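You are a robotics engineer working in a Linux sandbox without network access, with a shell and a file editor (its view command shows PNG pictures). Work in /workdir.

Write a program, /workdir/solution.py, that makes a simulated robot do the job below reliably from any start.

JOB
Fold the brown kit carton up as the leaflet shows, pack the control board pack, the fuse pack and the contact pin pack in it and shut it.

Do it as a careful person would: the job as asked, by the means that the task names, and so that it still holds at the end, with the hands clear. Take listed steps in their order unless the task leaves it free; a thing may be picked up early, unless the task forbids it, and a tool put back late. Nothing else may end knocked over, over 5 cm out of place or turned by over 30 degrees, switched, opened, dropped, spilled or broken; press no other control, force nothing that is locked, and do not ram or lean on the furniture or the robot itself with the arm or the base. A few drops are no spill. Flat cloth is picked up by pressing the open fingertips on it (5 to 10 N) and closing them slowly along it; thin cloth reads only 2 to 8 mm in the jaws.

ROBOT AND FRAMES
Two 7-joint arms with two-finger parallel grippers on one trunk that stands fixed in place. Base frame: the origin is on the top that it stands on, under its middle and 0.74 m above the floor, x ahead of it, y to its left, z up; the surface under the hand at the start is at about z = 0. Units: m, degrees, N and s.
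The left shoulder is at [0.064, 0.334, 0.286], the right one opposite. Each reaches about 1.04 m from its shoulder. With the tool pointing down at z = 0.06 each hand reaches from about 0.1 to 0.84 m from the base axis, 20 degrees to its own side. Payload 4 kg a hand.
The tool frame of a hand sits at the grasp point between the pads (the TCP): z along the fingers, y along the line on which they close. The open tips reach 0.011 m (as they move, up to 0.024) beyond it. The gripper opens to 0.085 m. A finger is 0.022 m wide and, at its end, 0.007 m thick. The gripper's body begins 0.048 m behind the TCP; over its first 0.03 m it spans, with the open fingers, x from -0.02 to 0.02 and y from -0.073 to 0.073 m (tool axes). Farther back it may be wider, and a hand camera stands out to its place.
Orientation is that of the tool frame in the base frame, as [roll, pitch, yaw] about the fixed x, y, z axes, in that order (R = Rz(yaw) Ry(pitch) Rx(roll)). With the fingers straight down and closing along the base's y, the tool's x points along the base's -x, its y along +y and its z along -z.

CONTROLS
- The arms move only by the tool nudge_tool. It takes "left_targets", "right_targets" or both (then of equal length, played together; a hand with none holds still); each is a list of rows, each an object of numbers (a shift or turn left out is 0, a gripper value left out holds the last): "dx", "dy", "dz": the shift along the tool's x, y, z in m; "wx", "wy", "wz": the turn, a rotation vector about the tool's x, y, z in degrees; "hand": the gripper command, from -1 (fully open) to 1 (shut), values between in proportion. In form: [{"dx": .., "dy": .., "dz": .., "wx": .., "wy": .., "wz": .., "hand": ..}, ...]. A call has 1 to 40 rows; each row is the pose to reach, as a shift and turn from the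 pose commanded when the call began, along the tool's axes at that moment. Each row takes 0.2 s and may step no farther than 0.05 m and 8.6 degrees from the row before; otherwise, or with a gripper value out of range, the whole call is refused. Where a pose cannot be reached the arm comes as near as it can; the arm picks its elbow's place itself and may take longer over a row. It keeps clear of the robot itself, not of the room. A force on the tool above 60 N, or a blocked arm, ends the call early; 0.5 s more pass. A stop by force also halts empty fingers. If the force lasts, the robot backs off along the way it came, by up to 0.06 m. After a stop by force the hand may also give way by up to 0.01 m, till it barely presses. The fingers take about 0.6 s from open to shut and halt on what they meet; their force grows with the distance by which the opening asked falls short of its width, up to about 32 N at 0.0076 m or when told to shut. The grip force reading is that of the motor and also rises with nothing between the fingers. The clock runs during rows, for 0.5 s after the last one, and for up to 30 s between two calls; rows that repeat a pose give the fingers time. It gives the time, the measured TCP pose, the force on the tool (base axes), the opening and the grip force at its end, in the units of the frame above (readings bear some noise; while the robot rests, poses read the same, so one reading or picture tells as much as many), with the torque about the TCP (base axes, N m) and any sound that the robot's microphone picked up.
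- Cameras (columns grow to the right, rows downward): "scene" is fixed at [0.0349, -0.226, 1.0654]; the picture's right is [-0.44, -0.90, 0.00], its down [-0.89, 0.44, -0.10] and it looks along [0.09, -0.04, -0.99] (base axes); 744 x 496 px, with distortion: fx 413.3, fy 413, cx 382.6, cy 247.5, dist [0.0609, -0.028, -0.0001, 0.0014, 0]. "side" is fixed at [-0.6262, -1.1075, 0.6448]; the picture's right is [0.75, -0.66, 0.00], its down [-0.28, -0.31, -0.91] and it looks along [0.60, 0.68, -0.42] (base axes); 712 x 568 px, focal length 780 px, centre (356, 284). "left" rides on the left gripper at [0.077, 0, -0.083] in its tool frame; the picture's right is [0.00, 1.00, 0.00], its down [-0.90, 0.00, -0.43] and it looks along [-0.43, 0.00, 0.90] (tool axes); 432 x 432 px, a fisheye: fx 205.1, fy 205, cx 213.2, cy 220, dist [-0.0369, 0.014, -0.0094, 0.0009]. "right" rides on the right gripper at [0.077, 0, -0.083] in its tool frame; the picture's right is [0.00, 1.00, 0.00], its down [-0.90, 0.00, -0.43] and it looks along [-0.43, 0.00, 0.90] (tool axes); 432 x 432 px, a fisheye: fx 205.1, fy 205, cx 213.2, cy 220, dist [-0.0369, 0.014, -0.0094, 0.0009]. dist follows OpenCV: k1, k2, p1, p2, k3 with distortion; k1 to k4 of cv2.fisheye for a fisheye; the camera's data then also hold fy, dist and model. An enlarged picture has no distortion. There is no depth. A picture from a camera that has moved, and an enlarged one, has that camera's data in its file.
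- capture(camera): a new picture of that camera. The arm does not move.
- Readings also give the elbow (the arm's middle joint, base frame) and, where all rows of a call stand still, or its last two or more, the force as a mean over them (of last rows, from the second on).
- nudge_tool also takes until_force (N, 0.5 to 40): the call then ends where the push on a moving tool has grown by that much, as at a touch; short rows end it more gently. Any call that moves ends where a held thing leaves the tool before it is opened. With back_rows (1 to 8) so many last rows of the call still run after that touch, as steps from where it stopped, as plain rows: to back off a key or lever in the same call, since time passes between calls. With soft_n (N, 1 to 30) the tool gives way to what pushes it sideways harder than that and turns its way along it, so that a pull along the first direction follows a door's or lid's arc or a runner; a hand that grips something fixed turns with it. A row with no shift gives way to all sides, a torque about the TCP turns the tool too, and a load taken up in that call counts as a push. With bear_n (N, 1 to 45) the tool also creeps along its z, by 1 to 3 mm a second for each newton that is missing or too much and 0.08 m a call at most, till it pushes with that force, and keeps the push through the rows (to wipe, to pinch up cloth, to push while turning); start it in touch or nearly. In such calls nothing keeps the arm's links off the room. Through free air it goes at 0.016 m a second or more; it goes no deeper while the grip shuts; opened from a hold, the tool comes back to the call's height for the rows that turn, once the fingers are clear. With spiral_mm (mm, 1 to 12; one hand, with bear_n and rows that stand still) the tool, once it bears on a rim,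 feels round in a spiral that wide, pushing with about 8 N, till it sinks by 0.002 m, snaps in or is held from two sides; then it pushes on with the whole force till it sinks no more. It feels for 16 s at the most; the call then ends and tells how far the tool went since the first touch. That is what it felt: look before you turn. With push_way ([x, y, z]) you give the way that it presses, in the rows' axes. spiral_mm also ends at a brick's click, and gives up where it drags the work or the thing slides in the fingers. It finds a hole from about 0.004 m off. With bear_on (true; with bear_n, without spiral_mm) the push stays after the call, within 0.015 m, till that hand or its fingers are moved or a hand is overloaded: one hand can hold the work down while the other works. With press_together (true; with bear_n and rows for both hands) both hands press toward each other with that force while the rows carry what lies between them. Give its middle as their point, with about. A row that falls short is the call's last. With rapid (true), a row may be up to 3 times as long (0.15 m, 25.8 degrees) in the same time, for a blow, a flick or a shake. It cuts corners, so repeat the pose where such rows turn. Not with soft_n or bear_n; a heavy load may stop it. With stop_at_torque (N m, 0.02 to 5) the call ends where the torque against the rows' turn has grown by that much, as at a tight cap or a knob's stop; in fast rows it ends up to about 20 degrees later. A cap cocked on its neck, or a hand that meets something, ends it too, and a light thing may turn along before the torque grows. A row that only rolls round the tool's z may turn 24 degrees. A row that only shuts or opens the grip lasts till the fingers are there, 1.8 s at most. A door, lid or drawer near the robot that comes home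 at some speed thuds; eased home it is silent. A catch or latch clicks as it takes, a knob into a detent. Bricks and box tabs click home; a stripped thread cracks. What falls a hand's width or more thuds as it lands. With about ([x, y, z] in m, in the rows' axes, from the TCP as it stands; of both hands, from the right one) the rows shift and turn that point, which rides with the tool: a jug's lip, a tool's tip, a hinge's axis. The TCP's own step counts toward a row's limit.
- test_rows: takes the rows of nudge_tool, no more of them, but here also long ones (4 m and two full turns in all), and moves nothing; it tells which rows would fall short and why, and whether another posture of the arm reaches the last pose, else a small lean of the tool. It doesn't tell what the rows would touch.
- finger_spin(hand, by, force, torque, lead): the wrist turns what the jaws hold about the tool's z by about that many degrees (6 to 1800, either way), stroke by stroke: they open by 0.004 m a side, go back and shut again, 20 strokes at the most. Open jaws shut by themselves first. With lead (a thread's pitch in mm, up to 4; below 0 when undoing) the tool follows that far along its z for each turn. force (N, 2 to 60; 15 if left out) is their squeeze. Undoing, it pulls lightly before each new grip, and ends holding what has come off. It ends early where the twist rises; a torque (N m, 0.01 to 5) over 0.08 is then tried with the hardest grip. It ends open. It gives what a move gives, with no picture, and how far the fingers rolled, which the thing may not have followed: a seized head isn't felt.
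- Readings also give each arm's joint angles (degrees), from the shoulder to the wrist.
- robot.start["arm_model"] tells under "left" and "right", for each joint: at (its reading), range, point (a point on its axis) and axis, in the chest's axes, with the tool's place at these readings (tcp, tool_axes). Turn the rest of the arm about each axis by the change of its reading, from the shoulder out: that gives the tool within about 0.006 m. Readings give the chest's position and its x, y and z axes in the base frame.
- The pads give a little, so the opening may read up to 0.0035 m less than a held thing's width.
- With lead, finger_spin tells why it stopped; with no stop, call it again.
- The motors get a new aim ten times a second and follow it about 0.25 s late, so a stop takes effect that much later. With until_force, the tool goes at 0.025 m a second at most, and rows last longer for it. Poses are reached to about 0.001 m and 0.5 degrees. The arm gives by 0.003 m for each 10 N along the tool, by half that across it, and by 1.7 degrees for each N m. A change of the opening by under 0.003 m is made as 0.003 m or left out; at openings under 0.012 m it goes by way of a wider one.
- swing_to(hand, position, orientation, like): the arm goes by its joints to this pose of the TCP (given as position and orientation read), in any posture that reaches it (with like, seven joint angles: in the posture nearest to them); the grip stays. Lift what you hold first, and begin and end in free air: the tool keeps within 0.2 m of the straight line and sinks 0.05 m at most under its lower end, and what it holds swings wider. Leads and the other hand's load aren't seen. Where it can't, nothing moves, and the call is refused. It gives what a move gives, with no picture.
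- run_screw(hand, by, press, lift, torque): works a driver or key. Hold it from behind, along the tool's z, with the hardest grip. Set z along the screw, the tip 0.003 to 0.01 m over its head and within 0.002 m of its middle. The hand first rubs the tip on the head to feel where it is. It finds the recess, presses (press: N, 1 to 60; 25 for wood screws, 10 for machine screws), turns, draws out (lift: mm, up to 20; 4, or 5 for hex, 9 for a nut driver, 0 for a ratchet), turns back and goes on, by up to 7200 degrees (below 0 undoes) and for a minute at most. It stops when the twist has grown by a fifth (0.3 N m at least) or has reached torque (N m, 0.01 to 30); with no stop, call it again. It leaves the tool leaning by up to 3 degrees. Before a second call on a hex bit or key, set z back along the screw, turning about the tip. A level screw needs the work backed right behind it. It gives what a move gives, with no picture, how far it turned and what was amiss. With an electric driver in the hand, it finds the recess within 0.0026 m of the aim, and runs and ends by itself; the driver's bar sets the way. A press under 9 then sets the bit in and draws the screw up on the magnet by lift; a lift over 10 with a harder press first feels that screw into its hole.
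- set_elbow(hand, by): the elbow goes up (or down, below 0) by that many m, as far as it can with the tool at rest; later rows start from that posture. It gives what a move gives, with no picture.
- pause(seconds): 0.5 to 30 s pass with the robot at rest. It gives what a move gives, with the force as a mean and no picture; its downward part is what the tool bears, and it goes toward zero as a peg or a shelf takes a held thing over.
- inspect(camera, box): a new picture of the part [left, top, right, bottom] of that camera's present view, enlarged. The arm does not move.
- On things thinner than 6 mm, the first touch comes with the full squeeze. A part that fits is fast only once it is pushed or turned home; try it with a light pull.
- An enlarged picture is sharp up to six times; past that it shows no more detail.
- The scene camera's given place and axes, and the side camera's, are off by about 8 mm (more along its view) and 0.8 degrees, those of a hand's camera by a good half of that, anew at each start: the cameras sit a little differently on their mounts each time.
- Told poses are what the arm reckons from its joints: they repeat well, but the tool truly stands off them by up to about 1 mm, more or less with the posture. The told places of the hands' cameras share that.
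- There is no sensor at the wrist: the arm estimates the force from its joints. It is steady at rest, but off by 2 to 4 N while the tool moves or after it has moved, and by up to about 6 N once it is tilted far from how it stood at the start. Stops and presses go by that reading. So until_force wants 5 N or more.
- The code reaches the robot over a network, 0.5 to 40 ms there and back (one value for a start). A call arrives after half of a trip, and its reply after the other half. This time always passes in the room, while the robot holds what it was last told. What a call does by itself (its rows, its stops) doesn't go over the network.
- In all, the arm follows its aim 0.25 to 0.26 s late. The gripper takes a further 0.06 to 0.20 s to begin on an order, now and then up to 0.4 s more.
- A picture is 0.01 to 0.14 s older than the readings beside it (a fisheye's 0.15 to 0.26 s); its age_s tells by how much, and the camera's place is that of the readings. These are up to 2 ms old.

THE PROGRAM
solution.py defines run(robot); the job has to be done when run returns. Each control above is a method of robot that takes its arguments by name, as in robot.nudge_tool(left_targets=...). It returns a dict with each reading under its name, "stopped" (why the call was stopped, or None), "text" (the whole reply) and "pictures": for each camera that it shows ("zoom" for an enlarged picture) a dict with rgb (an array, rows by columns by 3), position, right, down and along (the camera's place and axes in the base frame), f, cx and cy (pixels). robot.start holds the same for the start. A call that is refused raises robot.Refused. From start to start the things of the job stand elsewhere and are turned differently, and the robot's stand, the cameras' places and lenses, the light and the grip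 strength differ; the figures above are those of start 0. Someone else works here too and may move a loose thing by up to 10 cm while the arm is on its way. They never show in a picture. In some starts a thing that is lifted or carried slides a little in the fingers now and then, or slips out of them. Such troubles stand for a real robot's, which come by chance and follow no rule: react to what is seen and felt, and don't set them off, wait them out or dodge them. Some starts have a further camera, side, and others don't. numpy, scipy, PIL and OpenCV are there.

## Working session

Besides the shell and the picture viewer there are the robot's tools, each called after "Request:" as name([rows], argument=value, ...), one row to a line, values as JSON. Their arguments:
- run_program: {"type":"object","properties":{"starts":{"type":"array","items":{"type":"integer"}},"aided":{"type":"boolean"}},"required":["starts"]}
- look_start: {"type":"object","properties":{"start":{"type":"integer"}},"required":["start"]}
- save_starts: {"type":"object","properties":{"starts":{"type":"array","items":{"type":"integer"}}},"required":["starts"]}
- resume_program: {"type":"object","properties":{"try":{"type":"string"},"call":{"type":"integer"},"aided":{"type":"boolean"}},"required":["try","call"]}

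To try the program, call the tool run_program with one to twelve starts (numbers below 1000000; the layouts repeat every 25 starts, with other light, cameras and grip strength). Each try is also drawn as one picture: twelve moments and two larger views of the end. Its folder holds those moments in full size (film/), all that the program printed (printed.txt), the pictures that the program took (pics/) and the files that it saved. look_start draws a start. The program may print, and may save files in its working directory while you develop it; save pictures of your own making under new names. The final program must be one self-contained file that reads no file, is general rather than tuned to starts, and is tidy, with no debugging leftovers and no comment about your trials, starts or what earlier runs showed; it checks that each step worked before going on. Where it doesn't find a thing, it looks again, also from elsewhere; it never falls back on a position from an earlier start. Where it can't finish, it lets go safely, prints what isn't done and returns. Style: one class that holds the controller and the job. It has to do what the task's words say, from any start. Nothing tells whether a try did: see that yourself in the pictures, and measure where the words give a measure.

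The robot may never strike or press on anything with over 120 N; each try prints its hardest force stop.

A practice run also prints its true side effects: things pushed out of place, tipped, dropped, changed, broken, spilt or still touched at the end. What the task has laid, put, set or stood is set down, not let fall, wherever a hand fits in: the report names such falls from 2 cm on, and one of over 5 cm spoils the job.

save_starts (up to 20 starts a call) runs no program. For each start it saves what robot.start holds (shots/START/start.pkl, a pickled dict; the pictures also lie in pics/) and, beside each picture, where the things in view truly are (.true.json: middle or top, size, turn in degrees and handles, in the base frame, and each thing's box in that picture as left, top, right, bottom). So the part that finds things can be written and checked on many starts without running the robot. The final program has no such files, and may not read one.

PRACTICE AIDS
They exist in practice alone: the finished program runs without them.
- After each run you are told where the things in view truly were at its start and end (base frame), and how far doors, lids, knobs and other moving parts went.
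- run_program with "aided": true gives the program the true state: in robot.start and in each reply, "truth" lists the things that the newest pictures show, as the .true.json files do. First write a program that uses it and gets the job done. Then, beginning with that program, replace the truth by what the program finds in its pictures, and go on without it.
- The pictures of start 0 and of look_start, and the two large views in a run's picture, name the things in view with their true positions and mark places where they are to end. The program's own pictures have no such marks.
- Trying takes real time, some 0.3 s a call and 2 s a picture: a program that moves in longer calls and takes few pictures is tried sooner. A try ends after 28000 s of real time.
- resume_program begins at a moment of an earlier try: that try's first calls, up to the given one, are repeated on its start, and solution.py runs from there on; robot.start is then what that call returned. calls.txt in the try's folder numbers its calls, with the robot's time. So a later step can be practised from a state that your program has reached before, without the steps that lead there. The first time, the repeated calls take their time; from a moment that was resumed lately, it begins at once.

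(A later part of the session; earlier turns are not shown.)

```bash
        for _ in range(4):
            if np.abs(goal - self.joints(hand)).max() < 0.02:
                break
            route = self.route(hand, goal, max(width, self.aim[hand].width) if width else 0.0)
            if route is None:
                return False
            if not width and self.aim[hand].width:
                self.grip(hand, 0.0)
            if all(self.swing_in_parts(hand, joints) for joints in route):
                break
        else:
            return False
        if abs(width - self.aim[hand].width) > 1e-4:
            self.grip(hand, width)
        return True

    def swing_in_parts(self, hand, goal, depth=2):
        if self.swing(hand, goal):
            return True
        return (depth > 0 and not self.state["stopped"]
                and self.swing_in_parts(hand, (self.joints(hand) + goal) / 2, depth - 1)
                and self.swing_in_parts(hand, goal, depth - 1))

    def park(self, hand):
        """Takes the arm up and out to its own side."""
        for bearing in (-15, -45, 10):
            if self.travel(hand, np.r_[np.radians([bearing, 5, 0, 85, 0, 90]), self.joints(hand)[6]]):
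                return True
        return False

    def take_up(self, *plans):
        """Brings each plan's arm to its first posture, moving an arm that is in the way aside."""
        def arrive(plan):
            return self.travel(plan.move.hand, plan.joints[0], plan.move.steps[0].width)

        if all(arrive(plan) for plan in plans) or all(arrive(plan) for plan in plans[::-1]):
            return
        for plan in plans:
            other = OTHER[plan.move.hand]
            if (not self.pinning or self.pinning[0] != other) and self.park(other):
                if arrive(plan) and all(arrive(rest) for rest in plans):
                    return
        raise Stuck("an arm finds no free way to its work")

E
cat > dev/p3_job.py <<'E'
    # ------------------------------------------------------------------ the carton's frame

    def at(self, u, v, height=CARD / 2):
        return apply(self.carton, (u, v, height - CARD / 2))

    @property
    def across(self):
        return self.carton[:3, 0]

    @property
    def lengthwise(self):
        return self.carton[:3, 1]

    def crease(self, name, offset=0.0, angles=None):
        """A point of a panel's crease, the way outward and the way up from it when unfolded."""
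        panel = PANELS[name]
        pose = self.carton @ panel_pose(panel.parent, self.angles if angles is None else angles)
        return apply(pose, panel.crease + offset * np.abs(np.cross(panel.way, UP))), pose[:3, :3] @ panel.way, pose[:3, 2]

    def closings(self):
        return self.across, -self.across, self.lengthwise, -self.lengthwise

    # ------------------------------------------------------------------ pinning the carton down

    def pin_moves(self, spots):
        moves = []
        for (u, v, cost), hand, closing in product(spots, HANDS, self.closings()):
            for lean in [np.zeros(3)] + [size * turn(UP, way) @ self.across for size in (16, 30) for way in range(0, 360, 45)]:
                axes = tool_axes(closing, lean)
                down = tip_at(self.at(u, v, CARD) - tip_corner(axes, -UP), axes)
                moves.append(Move(hand, [moved(down, 0.085 * UP), down], cost + (np.linalg.norm(lean) / 45) ** 2, (u, v)))
        return moves

    def pin(self, plan, depth=0.012):
        hand, down = plan.move.hand, plan.move.steps[-1]
        self.play({hand: [moved(down, 0.012 * UP)]}, 0.025)
        self.pinning = (hand, plan.move.tag)
        if not self.play({hand: [moved(down, -depth * UP)]}, 0.006) or not depth - 0.004 < self.lag(hand)[2] < depth + 0.004:
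            self.unpin()
            raise Stuck("the fingertip did not come down on the flat card")

    def unpin(self):
        if self.pinning:
            hand, self.pinning = self.pinning[0], None
            self.rise(hand)

    def rise(self, hand, height=0.09):
        now = self.aim[hand]
        self.play({hand: [moved(now, max(0.01, height - tip_of(now)[2]) * UP)]}, 0.025)

    def stage(self, moves, spots):
        """Pins the carton at one of the spots and brings the other hand to the start of the best move."""
        plans = self.plans(moves)
        if self.pinning and any(self.pinning[1] == spot[:2] for spot in spots):
            cost, plan = self.best_beside(plans, OTHER[self.pinning[0]], [self.balls_now(self.pinning[0])])
            if cost < min(plan.cost for plan in plans) + 1.0 and self.travel(plan.move.hand, plan.joints[0], plan.move.steps[0].width):
                return plan.move
        cost, plan, pin = self.best_pair(plans, self.plans(self.pin_moves(spots)))
        if plan is None:
            raise Stuck("the two hands cannot both reach the carton")
        self.unpin()
        self.take_up(pin, plan)
        self.pin(pin)
        return plan.move

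    # ------------------------------------------------------------------ folding a panel that lies flat

    def lift_steps(self, name, offset, length, axes, angle=55):
        """The fingertip bears on the panel's cut edge and carries it up by friction, then backs off."""
        crease, out, _ = self.crease(name, offset)
        corner = tip_corner(axes, -out - UP)
        corner += UP * (tip_corner(axes, -UP)[2] - corner[2])

        def nose(radius, degrees, below):
            return tip_at(crease + turn(np.cross(out, UP), degrees) @ (radius * out - below * UP) - corner, axes)

        down = nose(length + 0.008, 0, 0.002)
        approach = [moved(down, 0.09 * UP), moved(down, 0.012 * UP)]
        carry = [down, nose(length - 0.006, 0, 0.002)]
        carry += [nose(length - min(0.009, 0.006 + 0.0005 * a), a, 0.002) for a in np.arange(0, angle + 1, 3.5)]
        return approach, carry, [moved(carry[-1], 0.028 * out), moved(down, 0.006 * UP + 0.002 * out)]

    def push_step(self, crease, out, up, length, degrees, axes, width=0.0):
        """Where the fingers hold a panel at this angle, from its underside and close to its edge."""
        fold = turn(np.cross(out, up), degrees)
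        along, normal = fold @ out, fold @ up
        edge = crease + length * along - CARD / 2 * normal
        if normal @ axes[:, 2] < 0:
            down = unit(axes[:, 2] - np.cross(out, up) * (axes[:, 2] @ np.cross(out, up)))
            return tip_at(edge + 0.008 * down - tip_corner(axes, -out - UP), axes, width)
        return tip_at(edge - 0.008 * along - tip_corner(axes, normal), axes, width)

    def fold_moves(self, name, offsets, length, angle):
        moves = []
        for offset, hand, closing, slant in product(offsets, HANDS, self.closings(), (0, -12, 12, -24, 24)):
            crease, out, up = self.crease(name, offset)
            axes = tool_axes(closing, slant * np.cross(out, up))
            parts = list(self.lift_steps(name, offset, length, axes))
            parts.append([self.push_step(crease, out, up, length, a, axes) for a in np.linspace(22, angle, int(angle / 7))])
            back = [self.push_step(crease, out, up, length, a, axes) for a in np.linspace(angle, settled(angle) - 8, 6)]
            parts.append(back + [moved(back[-1], 0.06 * UP)])
            moves.append(Move(hand, sum(parts, []), 5 * abs(offset) + (slant / 24) ** 2, parts))
        return moves

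    def fold_flat(self, name, offsets, length, angle, spots):
        move = self.stage(self.fold_moves(name, offsets, length, angle), spots)
        for steps, pace in zip(move.tag, (0.025, 0.005, 0.012, 0.008, 0.02)):
            self.play({move.hand: steps}, pace)
        self.angles[name] = settled(angle)
        self.update_obstacles()

    # ------------------------------------------------------------------ the ears

    def ear_moves(self, name, angle):
        moves = []
        crease, out, up = self.crease(name)
        for hand, closing, lean in product(HANDS, self.closings(), [np.zeros(3)] + [14 * way for way in self.closings()]):
            axes, arc = tool_axes(closing, lean), []
            for degrees in np.linspace(-14, angle, 18):
                fold = turn(np.cross(out, up), degrees)
                point, push = crease + 0.04 * fold @ out, fold @ up
                push = unit(push - UP * push[2])
                arc.append(tip_at(point - 0.008 * UP - 0.004 * push - tip_corner(axes, push) * (1, 1, 0), axes))
            back = arc[-3:5:-2]
            parts = [[moved(arc[0], 0.08 * UP), arc[0]], arc, back + [moved(back[-1], 0.07 * UP)]]
            moves.append(Move(hand, sum(parts, []), (np.linalg.norm(lean) / 24) ** 2, parts))
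        return moves

    def fold_ear(self, name, angle, spots):
        move = self.stage(self.ear_moves(name, angle), spots)
        for steps, pace in zip(move.tag, (0.025, 0.015, 0.025)):
            self.play({move.hand: steps}, pace)
        self.angles[name] = settled(angle)
        self.update_obstacles()

    def pack_points(self, name):
        return self.packs[name]

E
cat > dev/foot_dev.py <<'E'

import time as _t
from PIL import Image
np.set_printoptions(precision=4,suppress=True,linewidth=200)
_LOG=open('log.txt','w')
def print(*a):
    _LOG.write(' '.join(map(str,a))+'\n');_LOG.flush()
class Spy:
    def __init__(s,r): s.r=r;s.start=r.start;s.Refused=r.Refused;s.truth={};s.n=0;s.take(r.start);s.verbose=False
    def take(s,r):
        s.fresh={t['name'].replace('brown kit carton ',''):t for t in r.get('truth') or []}; s.truth.update(s.fresh)
    def __getattr__(s,k):
        def f(**a):
            try: r=getattr(s.r,k)(**a)
            except s.Refused as e:
                print('  REFUSED',k,a.get('hand'),str(e)[:160]); raise
            s.n+=1; s.take(r)
            ex=[l for l in r['text'].split('\n') if not l.startswith(('time','left_','right_','chest','left joints','right joints')) and 'of its own' not in l]
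            if ex: print('  #%d'%s.n,k,[e[:200] for e in ex])
            return r
        return f
class Dev(CartonPacker):
    loud=False
    def __init__(s,robot):
        super().__init__(Spy(robot))
    def local(s,p): return np.round(apply(np.linalg.inv(s.carton),p)*1000+(0,0,1.5),1)
    def play(s,paths,pace=0.02,**o):
        ok=super().play(paths,pace,**o)
        if s.loud or not ok:
            for h in paths: print('  #%d t%.0f'%(s.robot.n,s.state['time']),h[0],'tip',s.local(tip_of(s.measured(h))),'lag',np.round(s.carton[:3,:3].T@s.lag(h)*1000,1),'F',np.round(s.carton[:3,:3].T@s.state[h+'_force'],0),'w',s.state[h+'_grip_width'],'' if ok else ('SHORT',s.state[h+'_joint angles']))
        return ok
    def names(s):
        far='right' if s.side>0 else 'left'; near='left' if s.side>0 else 'right'
        m={'front':'front wall','rim':'wall top','inner':'inner wall','back':'back wall','lid':'lid','flap':'lid flap'}
        for e,t in(('far',far),('near',near)):
            m.update({e+' side':t+' side',e+' front ear':t+' front ear',e+' back ear':t+' back ear',e+' wing':t+' lid wing'})
        return m
    def peek(s,*cams,say=True):
        seen={}
        for c in cams or ('scene',):
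            s.robot.capture(camera=c); seen.update(s.robot.fresh)
        s.true_pose(seen)
        got={k:seen[n]['now'] for k,n in s.names().items() if n in seen}
        if say: print('#%d t%.0f'%(s.robot.n,s.state['time']),'TRUE',s.carton[:2,3],round(s.yaw,1),{k:v for k,v in got.items() if abs(v)>0.6})
        return got
    def true_pose(s,seen):
        T=seen.get('brown kit carton') or s.robot.truth['brown kit carton']; a=np.radians(T['yaw']); s.side=1 if np.cos(a)>0 else -1
        c=np.array(T['centre'][:2]); 
        src=[(0,0)];dst=[c]
        for n,p in(('front wall',(0,-.0767)),('back wall',(0,.0767)),('right side',(.0916,0)),('left side',(-.0916,0))):
            if n in seen: src.append(p);dst.append(seen[n]['pivot'][:2])
        def res(x):
            R=np.array([[np.cos(x[2]),-np.sin(x[2])],[np.sin(x[2]),np.cos(x[2])]])
            return np.r_[(np.array(src)@R.T+x[:2]-dst).ravel(),0.1*(x[2]-a)]
        x=least_squares(res,[*c,a]).x; a=x[2]; s.yaw=np.degrees(a)
        s.carton=frame(np.column_stack([s.side*np.array([np.cos(a),np.sin(a),0]),(-np.sin(a),np.cos(a),0),UP]),(*x[:2],CARD/2))
        s.update_obstacles()
    def zoom(s,cam,p,half=0.16):
        c=s.robot.start['pictures'].get(cam) if hasattr(s,'pics0')==False else s.pics0[cam]
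        if c is None or cam in HANDS: c=s.robot.capture(camera=cam)['pictures'][cam]
        q=(np.array(p)-c['position'])@np.array([c['right'],c['down'],c['along']]).T
        u,v,w=c['cx']+c['f']*q[0]/q[2],c['cy']+c['f']*q[1]/q[2],c['f']*half/q[2]; H,W=c['rgb'].shape[:2]
        s.robot.inspect(camera=cam,box=[int(max(0,u-w)),int(max(0,v-.75*w)),int(min(W-1,u+w)),int(min(H-1,v+.75*w))])
    def stage(s,moves,spots):
        t=_t.time(); m=super().stage(moves,spots)
        z=lambda st:np.round(s.carton[:3,:3].T@st.pose[:3,2],2).tolist()+np.round(s.carton[:3,:3].T@st.pose[:3,1],0).tolist()
        print('#%d stage'%s.robot.n,m.hand,z(m.steps[0]),np.round(np.degrees(s.joints(m.hand))),'pin',s.pinning,z(s.aim[s.pinning[0]]),'F',s.state[s.pinning[0]+'_force'],'%.0fs'%(_t.time()-t))
        return m
    def true_room(s):
        s.room=[];s.packs={}
        for n,t in s.robot.truth.items():
            if 'size' not in t or 'carton' in n or n=='inside': continue
            a=np.radians(t['yaw']);T=frame(turn(UP,t['yaw']),(*t['centre'][:2],0));x,y,z=t['size'];x/=2;y/=2
            if n=='leaflet': s.room.append(apply(T,fill(np.array([(-x,-y,0),(x,-y,0),(x,-y+.135,z),(-x,-y+.135,z)]),0.015)))
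            else: s.room.append(apply(T,fill(np.array([(-x,-y,z),(x,-y,z),(x,y,z),(-x,y,z)]),0.015)))
        s.update_obstacles()
def run(robot):
    d=Dev(robot)
    try: trial(d)
    except Stuck as e: print('STUCK',e)
    except Exception:
        import traceback; print(traceback.format_exc())
E
cat > dev/mk.sh <<'E'
#!/bin/bash
cd /workdir; cat dev/p0_head.py dev/p1_motion.py $(ls dev/p2_vision.py 2>/dev/null) dev/p3_job.py dev/foot_dev.py dev/${1:-t.py} > solution.py; python3 -m py_compile solution.py
E
cat > dev/log.sh <<'E'
#!/bin/bash
cd /workdir; D=$(ls -d runs/* | sort -V | tail -1); echo $D $(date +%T); cat $D/log.txt
E
chmod +x dev/*.sh
cat > dev/t.py <<'E'
def trial(d):
    d.peek(); d.true_room(); d.loud=True
    spots=[(u,v,0) for u in(-0.04,0,0.04) for v in(-0.04,0,0.04)]
    d.fold_flat('far side',(0,-0.04,0.04),0.048,141,[s for s in spots if s[0]<=0]); d.peek()
    d.fold_flat('near side',(0,-0.04,0.04),0.048,141,[s for s in spots if s[0]>=0]); d.peek()
    d.loud=False
    for n in('far front ear','far back ear','near back ear','near front ear'):
        d.fold_ear(n,140,[s for s in spots if s[0]*(1 if 'far' in n else -1)<=0]); d.peek()
    d.unpin(); d.zoom('side',d.at(0,0),0.22)
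E
dev/mk.sh
cat > dev/fake.py <<'E'
# offline stand-in: kinematics only, for checking the planner
import sys,os; sys.path.insert(0,'/workdir/dev'); os.chdir('/tmp')
from common import *
src=open('/workdir/solution.py').read(); G={}; exec(compile(src,'solution.py','exec'),G); globals().update({k:v for k,v in G.items() if k not in('print','project','run')})
import builtins; G['print']=builtins.print
class Fake:
    class Refused(Exception): pass
    def __init__(s,i):
        s.start=start(i); s.T=truth(i); s.start['truth']=s.tr(); s.k=CartonPacker(s); s.q={h:s.k.joints(h) for h in HANDS}; s.cmd={h:s.k.aim[h].pose for h in HANDS}; s.w={h:.085 for h in HANDS}; s.t=0
    def tr(s): return [dict(t) for t in s.T.values()]
    def reply(s,text=''):
        r=dict(stopped=None,text=text,time=s.t,truth=s.tr(),pictures=s.start['pictures'])
        for h in HANDS:
            T=s.cmd[h].copy(); low=tip_of(Step(T,s.w[h]))[2]+tip_corner(T[:3,:3],-UP)[2]
            if low<-0.004: T[2,3]+=0.003-low
            r.update({h+'_position':T[:3,3].tolist(),h+'_orientation':Rotation.from_matrix(T[:3,:3]).as_euler('xyz',degrees=True).tolist(),h+'_force':[0,0,0],h+'_grip_width':s.w[h],h+'_joint angles':np.degrees(s.q[h]).round(1).tolist()})
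        return r
    def nudge_tool(s,**a):
        text=''
        for h in HANDS:
            C=s.cmd[h]
            for r in a.get(h+'_targets',[]):
                T=C@frame(Rotation.from_rotvec([r['wx'],r['wy'],r['wz']],degrees=True).as_matrix(),[r['dx'],r['dy'],r['dz']])
                q,m=s.k.inverse(h,s.q[h][None],T[None],4); s.q[h]=q[0]; s.cmd[h]=T; s.w[h]=(1-r['hand'])/2*WIDE
                if m[0]>0.003: text='out of reach'; break
        s.t+=0.5+0.2*max(len(a.get(h+'_targets',[])) for h in HANDS)
        return s.reply(text)
    def swing_to(s,hand,position,orientation,like):
        s.t+=0.7+np.abs(np.radians(like)-s.q[hand]).max(); s.q[hand]=np.radians(like); s.cmd[hand]=s.k.forward(hand,s.q[hand])[0]; return s.reply()
    def capture(s,**a): return s.reply()
    inspect=pause=capture
if __name__=='__main__':
    G['run'](Fake(int(sys.argv[1])))
E
time python3 dev/fake.py 5 | grep -v '^  #'
```

```text
#1 t0 TRUE [ 0.2236 -0.1342] -3.1 {}
#7 stage right [0.0, 0.0, -1.0, 1.0, -0.0, 0.0] [ 27.  24.  -4. 117.   3.  38.  54.] pin ('left', (-0.04, 0.04)) [0.0, -0.0, -1.0, -1.0, -0.0, 0.0] F [0, 0, 0] 4s
#13 t24 TRUE [ 0.2236 -0.1342] -3.1 {}
#18 stage left [0.0, 0.0, -1.0, -1.0, 0.0, 0.0] [ 89.  33.   0. 101.  -0.  46.   5.] pin ('right', (0.04, -0.04)) [-0.19, -0.19, -0.96, 1.0, -0.0, -0.0] F [0, 0, 0] 2s
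#24 t45 TRUE [ 0.2236 -0.1342] -3.1 {}
#29 stage right [-0.24, -0.0, -0.97, 0.0, -1.0, 0.0] [  8.  25.  -6. 117.  -2.  51. -15.] pin ('left', (-0.04, 0.04)) [0.0, -0.0, -1.0, -1.0, -0.0, -0.0] F [0, 0, 0] 2s
#33 t59 TRUE [ 0.2236 -0.1342] -3.1 {}
#38 stage right [0.0, 0.0, -1.0, -0.0, -1.0, 0.0] [ 46.  28.   1. 109.  -1.  43. -47.] pin ('left', (-0.04, -0.04)) [0.19, -0.19, -0.96, -1.0, -0.0, -0.0] F [0, 0, 0] 2s
#42 t73 TRUE [ 0.2236 -0.1342] -3.1 {}
#48 stage left [-0.24, -0.0, -0.97, -0.0, 1.0, -0.0] [ 58.  27. -17. 115.  -8.  44. 116.] pin ('right', (0.04, 0)) [-0.28, -0.0, -0.96, -0.0, -1.0, -0.0] F [0, 0, 0] 2s
#52 t90 TRUE [ 0.2236 -0.1342] -3.1 {}
#58 stage left [0.0, -0.24, -0.97, 0.0, 1.0, -0.0] [83. 36. -3. 95.  0. 35. 98.] pin ('right', (0.04, 0)) [-0.28, -0.0, -0.96, -0.0, -1.0, -0.0] F [0, 0, 0] 2s
#62 t105 TRUE [ 0.2236 -0.1342] -3.1 {}
real	0m15.860s
user	0m17.209s
sys	0m1.494s
```

```bash
cd /workdir && ls -la . dev runs && cat dev/mk.sh dev/log.sh
```

```text
.:
total 76
drwxr-xr-x  8 agent agent  4096 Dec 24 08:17 .
drwxr-xr-x 22 root  root   4096 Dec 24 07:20 ..
drwxr-xr-x  2 agent agent  4096 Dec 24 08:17 __pycache__
drwxr-xr-x  2 agent agent  4096 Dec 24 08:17 dev
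drwxr-xr-x  2 agent agent  4096 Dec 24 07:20 pics
drwxr-xr-x 12 agent agent  4096 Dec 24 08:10 runs
drwxr-xr-x 42 agent agent  4096 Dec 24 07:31 shots
-rw-r--r--  1 agent agent 37119 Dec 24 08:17 solution.py
drwxr-xr-x  3 agent agent  4096 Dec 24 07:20 start0

dev:
total 3604
drwxr-xr-x 2 agent agent    4096 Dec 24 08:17 .
drwxr-xr-x 8 agent agent    4096 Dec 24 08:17 ..
-rw-r--r-- 1 agent agent 1030146 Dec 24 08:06 blank.png
-rw-r--r-- 1 agent agent    1399 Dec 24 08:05 common.py
-rw-r--r-- 1 agent agent     491 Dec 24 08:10 e1.py
-rw-r--r-- 1 agent agent    2077 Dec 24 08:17 fake.py
-rw-r--r-- 1 agent agent    4836 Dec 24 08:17 foot_dev.py
-rw-r--r-- 1 agent agent    1009 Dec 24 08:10 kin.py
-rw-r--r-- 1 agent agent    3779 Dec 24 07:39 lib0.py
-rwxr-xr-x 1 agent agent     100 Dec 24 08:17 log.sh
-rwxr-xr-x 1 agent agent     190 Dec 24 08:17 mk.sh
-rw-r--r-- 1 agent agent    7036 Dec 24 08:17 p0_head.py
-rw-r--r-- 1 agent agent   17636 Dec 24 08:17 p1_motion.py
-rw-r--r-- 1 agent agent    7070 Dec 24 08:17 p3_job.py
-rw-r--r-- 1 agent agent  624923 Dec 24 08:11 s1.png
-rw-r--r-- 1 agent agent 1940638 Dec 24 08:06 s2.png
-rw-r--r-- 1 agent agent     762 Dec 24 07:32 sheet.py
-rw-r--r-- 1 agent agent     541 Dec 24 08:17 t.py

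runs:
total 48
drwxr-xr-x 12 agent agent 4096 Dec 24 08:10 .
drwxr-xr-x  8 agent agent 4096 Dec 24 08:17 ..
drwxr-xr-x  3 agent agent 4096 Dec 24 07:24 002_start1
drwxr-xr-x  4 agent agent 4096 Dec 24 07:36 004_start18
drwxr-xr-x  4 agent agent 4096 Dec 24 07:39 005_start5
drwxr-xr-x  4 agent agent 4096 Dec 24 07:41 006_start5
drwxr-xr-x  4 agent agent 4096 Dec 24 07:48 007_start5
drwxr-xr-x  4 agent agent 4096 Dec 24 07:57 008_start5
drwxr-xr-x  4 agent agent 4096 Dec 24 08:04 009_start5
drwxr-xr-x  4 agent agent 4096 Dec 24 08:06 010_start24
drwxr-xr-x  4 agent agent 4096 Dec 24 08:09 011_start10
drwxr-xr-x  4 agent agent 4096 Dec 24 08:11 012_start24
#!/bin/bash
cd /workdir; cat dev/p0_head.py dev/p1_motion.py $(ls dev/p2_vision.py 2>/dev/null) dev/p3_job.py dev/foot_dev.py dev/${1:-t.py} > solution.py; python3 -m py_compile solution.py
#!/bin/bash
cd /workdir; D=$(ls -d runs/* | sort -V | tail -1); echo $D $(date +%T); cat $D/log.txt
```

```bash
cd /workdir && cat dev/p0_head.py
```

```text
"""Folds the kit carton up as its leaflet shows, packs the three packs in it and shuts it."""
from collections import namedtuple
from itertools import product

import cv2
import numpy as np
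from scipy.optimize import least_squares
from scipy.spatial import cKDTree
from scipy.spatial.transform import Rotation

HANDS = ("left", "right")
OTHER = {"left": "right", "right": "left"}
UP = np.array([0.0, 0.0, 1.0])
WIDE = 0.085                                    # full opening of a gripper
FINGER_WIDTH, FINGER_THICK = 0.022, 0.007
CARD = 0.003                                    # thickness of the card


def _both_halves(half):
    return half + [(-u, v) for u, v in reversed(half)]


def _blank():
    """The flat blank in mm; u runs across it, v from the front wall to the lid.

    For each panel: its parent, a point of its crease, the way from the crease outward, its outline.
    """
    def strip(parent, way, half):
        return parent, (0, half[0][1]), (0, way), _both_halves(half)

    panels = {
        "floor": (None, (0, 0), (0, 1), _both_halves([(91.5, -76.7), (91.5, 76.7)])),
        "front": strip("floor", -1, [(93, -76.7), (93, -124.7)]),
        "rim": strip("front", -1, [(88.7, -124.7), (88.7, -131.2)]),
        "inner": strip("rim", -1, [(88.5, -131.2), (85.7, -176.2), (68, -176.2), (66, -179.5),
                                   (35, -179.5), (33, -176.2)]),
        "back": strip("floor", 1, [(91.5, 76.7), (91.5, 124.5)]),
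        "lid": strip("back", 1, [(87.3, 124.5), (87.3, 267.6)]),
        "flap": strip("lid", 1, [(82, 267.6), (70.7, 307)]),
    }
    for sign, end in ((1, "far"), (-1, "near")):
        for name, parent, crease, way, outline in (
            ("side", "floor", (91.5, 0), (1, 0), [(91.5, -73.5), (139.5, -73.5), (139.5, 73.5), (91.5, 73.5)]),
            ("front ear", end + " side", (116, -73.3), (0, -1),
             [(94.6, -73.3), (137.5, -73.3), (137.5, -111.5), (127.5, -131.7), (94.6, -131.7)]),
            ("back ear", end + " side", (116, 73.3), (0, 1),
             [(94.6, 73.3), (137.5, 73.3), (137.5, 107.5), (127.5, 127.5), (94.6, 127.5)]),
            ("wing", "lid", (87, 210), (1, 0),
             [(87, 131), (95, 132.5), (103, 138), (112, 148), (120, 160), (127, 175), (127, 245.5), (87, 260)]),
        ):
            panels[f"{end} {name}"] = (parent, (sign * crease[0], crease[1]), (sign * way[0], way[1]),
                                       [(sign * u, v) for u, v in outline])
    return panels


Panel = namedtuple("Panel", "parent crease way outline")
PANELS = {name: Panel(parent, np.array([*crease, 0.0]) / 1000, np.array([*way, 0.0]),
                      np.array([(u, v, 0.0) for u, v in outline]) / 1000)
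          for name, (parent, crease, way, outline) in _blank().items()}

# Balls round a hand, in its tool frame: x, y, z, radius, and the share of the opening that adds to y.
HAND_BALLS = np.array(
    [(0, s * y, z, r, s * k) for s in (1, -1) for y, z, r, k in
     ((0.004, 0.010, 0.012, 0.5), (0.008, -0.012, 0.014, 0.5), (0.020, -0.036, 0.020, 0.4), (0.040, -0.062, 0.022, 0.15))]
    + [(0, 0, -0.075, 0.038, 0), (0, 0, -0.12, 0.042, 0), (0, 0, -0.17, 0.044, 0), (0, 0, -0.215, 0.044, 0),
       (0, 0, -0.26, 0.046, 0), (0.082, 0, -0.092, 0.022, 0), (-0.05, 0, -0.066, 0.02, 0), (-0.05, 0, -0.095, 0.02, 0),
       (0.055, 0.025, -0.16, 0.026, 0), (0.055, -0.025, -0.16, 0.026, 0)])
FINGER_BALLS = [0, 1, 4, 5]
ARM_BALLS = [(1, 3, k) for k in (0.3, 0.48, 0.66, 0.84, 1.0)] + [(3, 5, k) for k in (0.2, 0.4, 0.6, 0.8, 1.0)]
RADII = np.r_[HAND_BALLS[:, 3], [0.05] * len(ARM_BALLS)]

Step = namedtuple("Step", "pose width")                  # a tool pose and the opening that goes with it
Move = namedtuple("Move", "hand steps cost tag")         # one way to do a stroke
Plan = namedtuple("Plan", "move joints balls cost")      # that way, with the arm's postures along it


class Stuck(Exception):
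    """A step of the job cannot be done."""


def unit(v):
    v = np.asarray(v, float)
    return v / np.linalg.norm(v, axis=-1, keepdims=True)


def turn(axis, degrees):
    return Rotation.from_rotvec(unit(axis) * np.radians(degrees)).as_matrix()


def frame(axes, origin):
    pose = np.eye(4)
    pose[:3, :3], pose[:3, 3] = axes, origin
    return pose


def apply(pose, points):
    return np.asarray(points, float) @ pose[:3, :3].T + pose[:3, 3]


def moved(step, shift):
    return Step(frame(step.pose[:3, :3], step.pose[:3, 3] + shift), step.width)


def tool_axes(closing, lean=(0, 0, 0)):
    """Fingers down and closing along `closing`; then the wrist leans along `lean`, by its length in degrees."""
    y = unit(closing)
    axes = np.column_stack([np.cross(y, -UP), y, -UP])
    size = np.linalg.norm(lean)
    return turn(np.cross(UP, lean), size) @ axes if size > 1e-9 else axes


def tip_length(width):
    """How far the fingertips reach beyond the TCP at this opening."""
    return 0.024 - 0.057 * (1 - np.sqrt(1 - (width / 0.114 - 0.087) ** 2))


def tip_at(point, axes, width=0.0):
    return Step(frame(axes, np.asarray(point) - tip_length(width) * axes[:, 2]), width)


def tip_of(step):
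    return apply(step.pose, (0, 0, tip_length(step.width)))


def tip_corner(axes, toward):
    """From the middle of the shut fingertips to their edge or corner that reaches farthest that way."""
    share = np.clip(unit(toward) @ axes[:, :2] / 0.05, -1, 1)
    return axes[:, :2] @ (share * (FINGER_WIDTH / 2, FINGER_THICK))


def steps_between(a, b, length, degrees=7.0):
    """Even steps from a to b (without a), with the fingertips on a straight line."""
    spin = Rotation.from_matrix(a.pose[:3, :3].T @ b.pose[:3, :3]).as_rotvec()
    start, end = tip_of(a), tip_of(b)
    count = int(max(np.linalg.norm(end - start) / length, np.degrees(np.linalg.norm(spin)) / degrees) - 1e-6) + 1
    return [tip_at(start + k * (end - start), a.pose[:3, :3] @ Rotation.from_rotvec(k * spin).as_matrix(),
                   a.width + k * (b.width - a.width)) for k in np.arange(1, count + 1) / count]


def panel_pose(name, angles):
    """Takes a panel's points in the flat blank to where they are with the creases at these angles."""
    panel = PANELS[name]
    if panel.parent is None:
        return np.eye(4)
    fold = turn(np.cross(panel.way, UP), angles.get(name, 0.0))
    return panel_pose(panel.parent, angles) @ frame(fold, panel.crease - fold @ panel.crease)


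def fill(outline, pitch):
    """Points about `pitch` apart over a flat convex outline."""
    middle = np.mean(outline, axis=0)
    points = [middle[None]]
    rings = int(np.linalg.norm(outline - middle, axis=1).max() / pitch) + 1
    for k in np.arange(1, rings + 1) / rings:
        ring = middle + k * (outline - middle)
        for a, b in zip(ring, np.roll(ring, 1, axis=0)):
            points.append(np.linspace(a, b, int(np.linalg.norm(b - a) / pitch) + 1, endpoint=False))
    return np.concatenate(points)


def settled(angle):
    """Where a crease comes to rest after it was folded this far."""
    return max(0.0, 0.55 * angle - 5)
```

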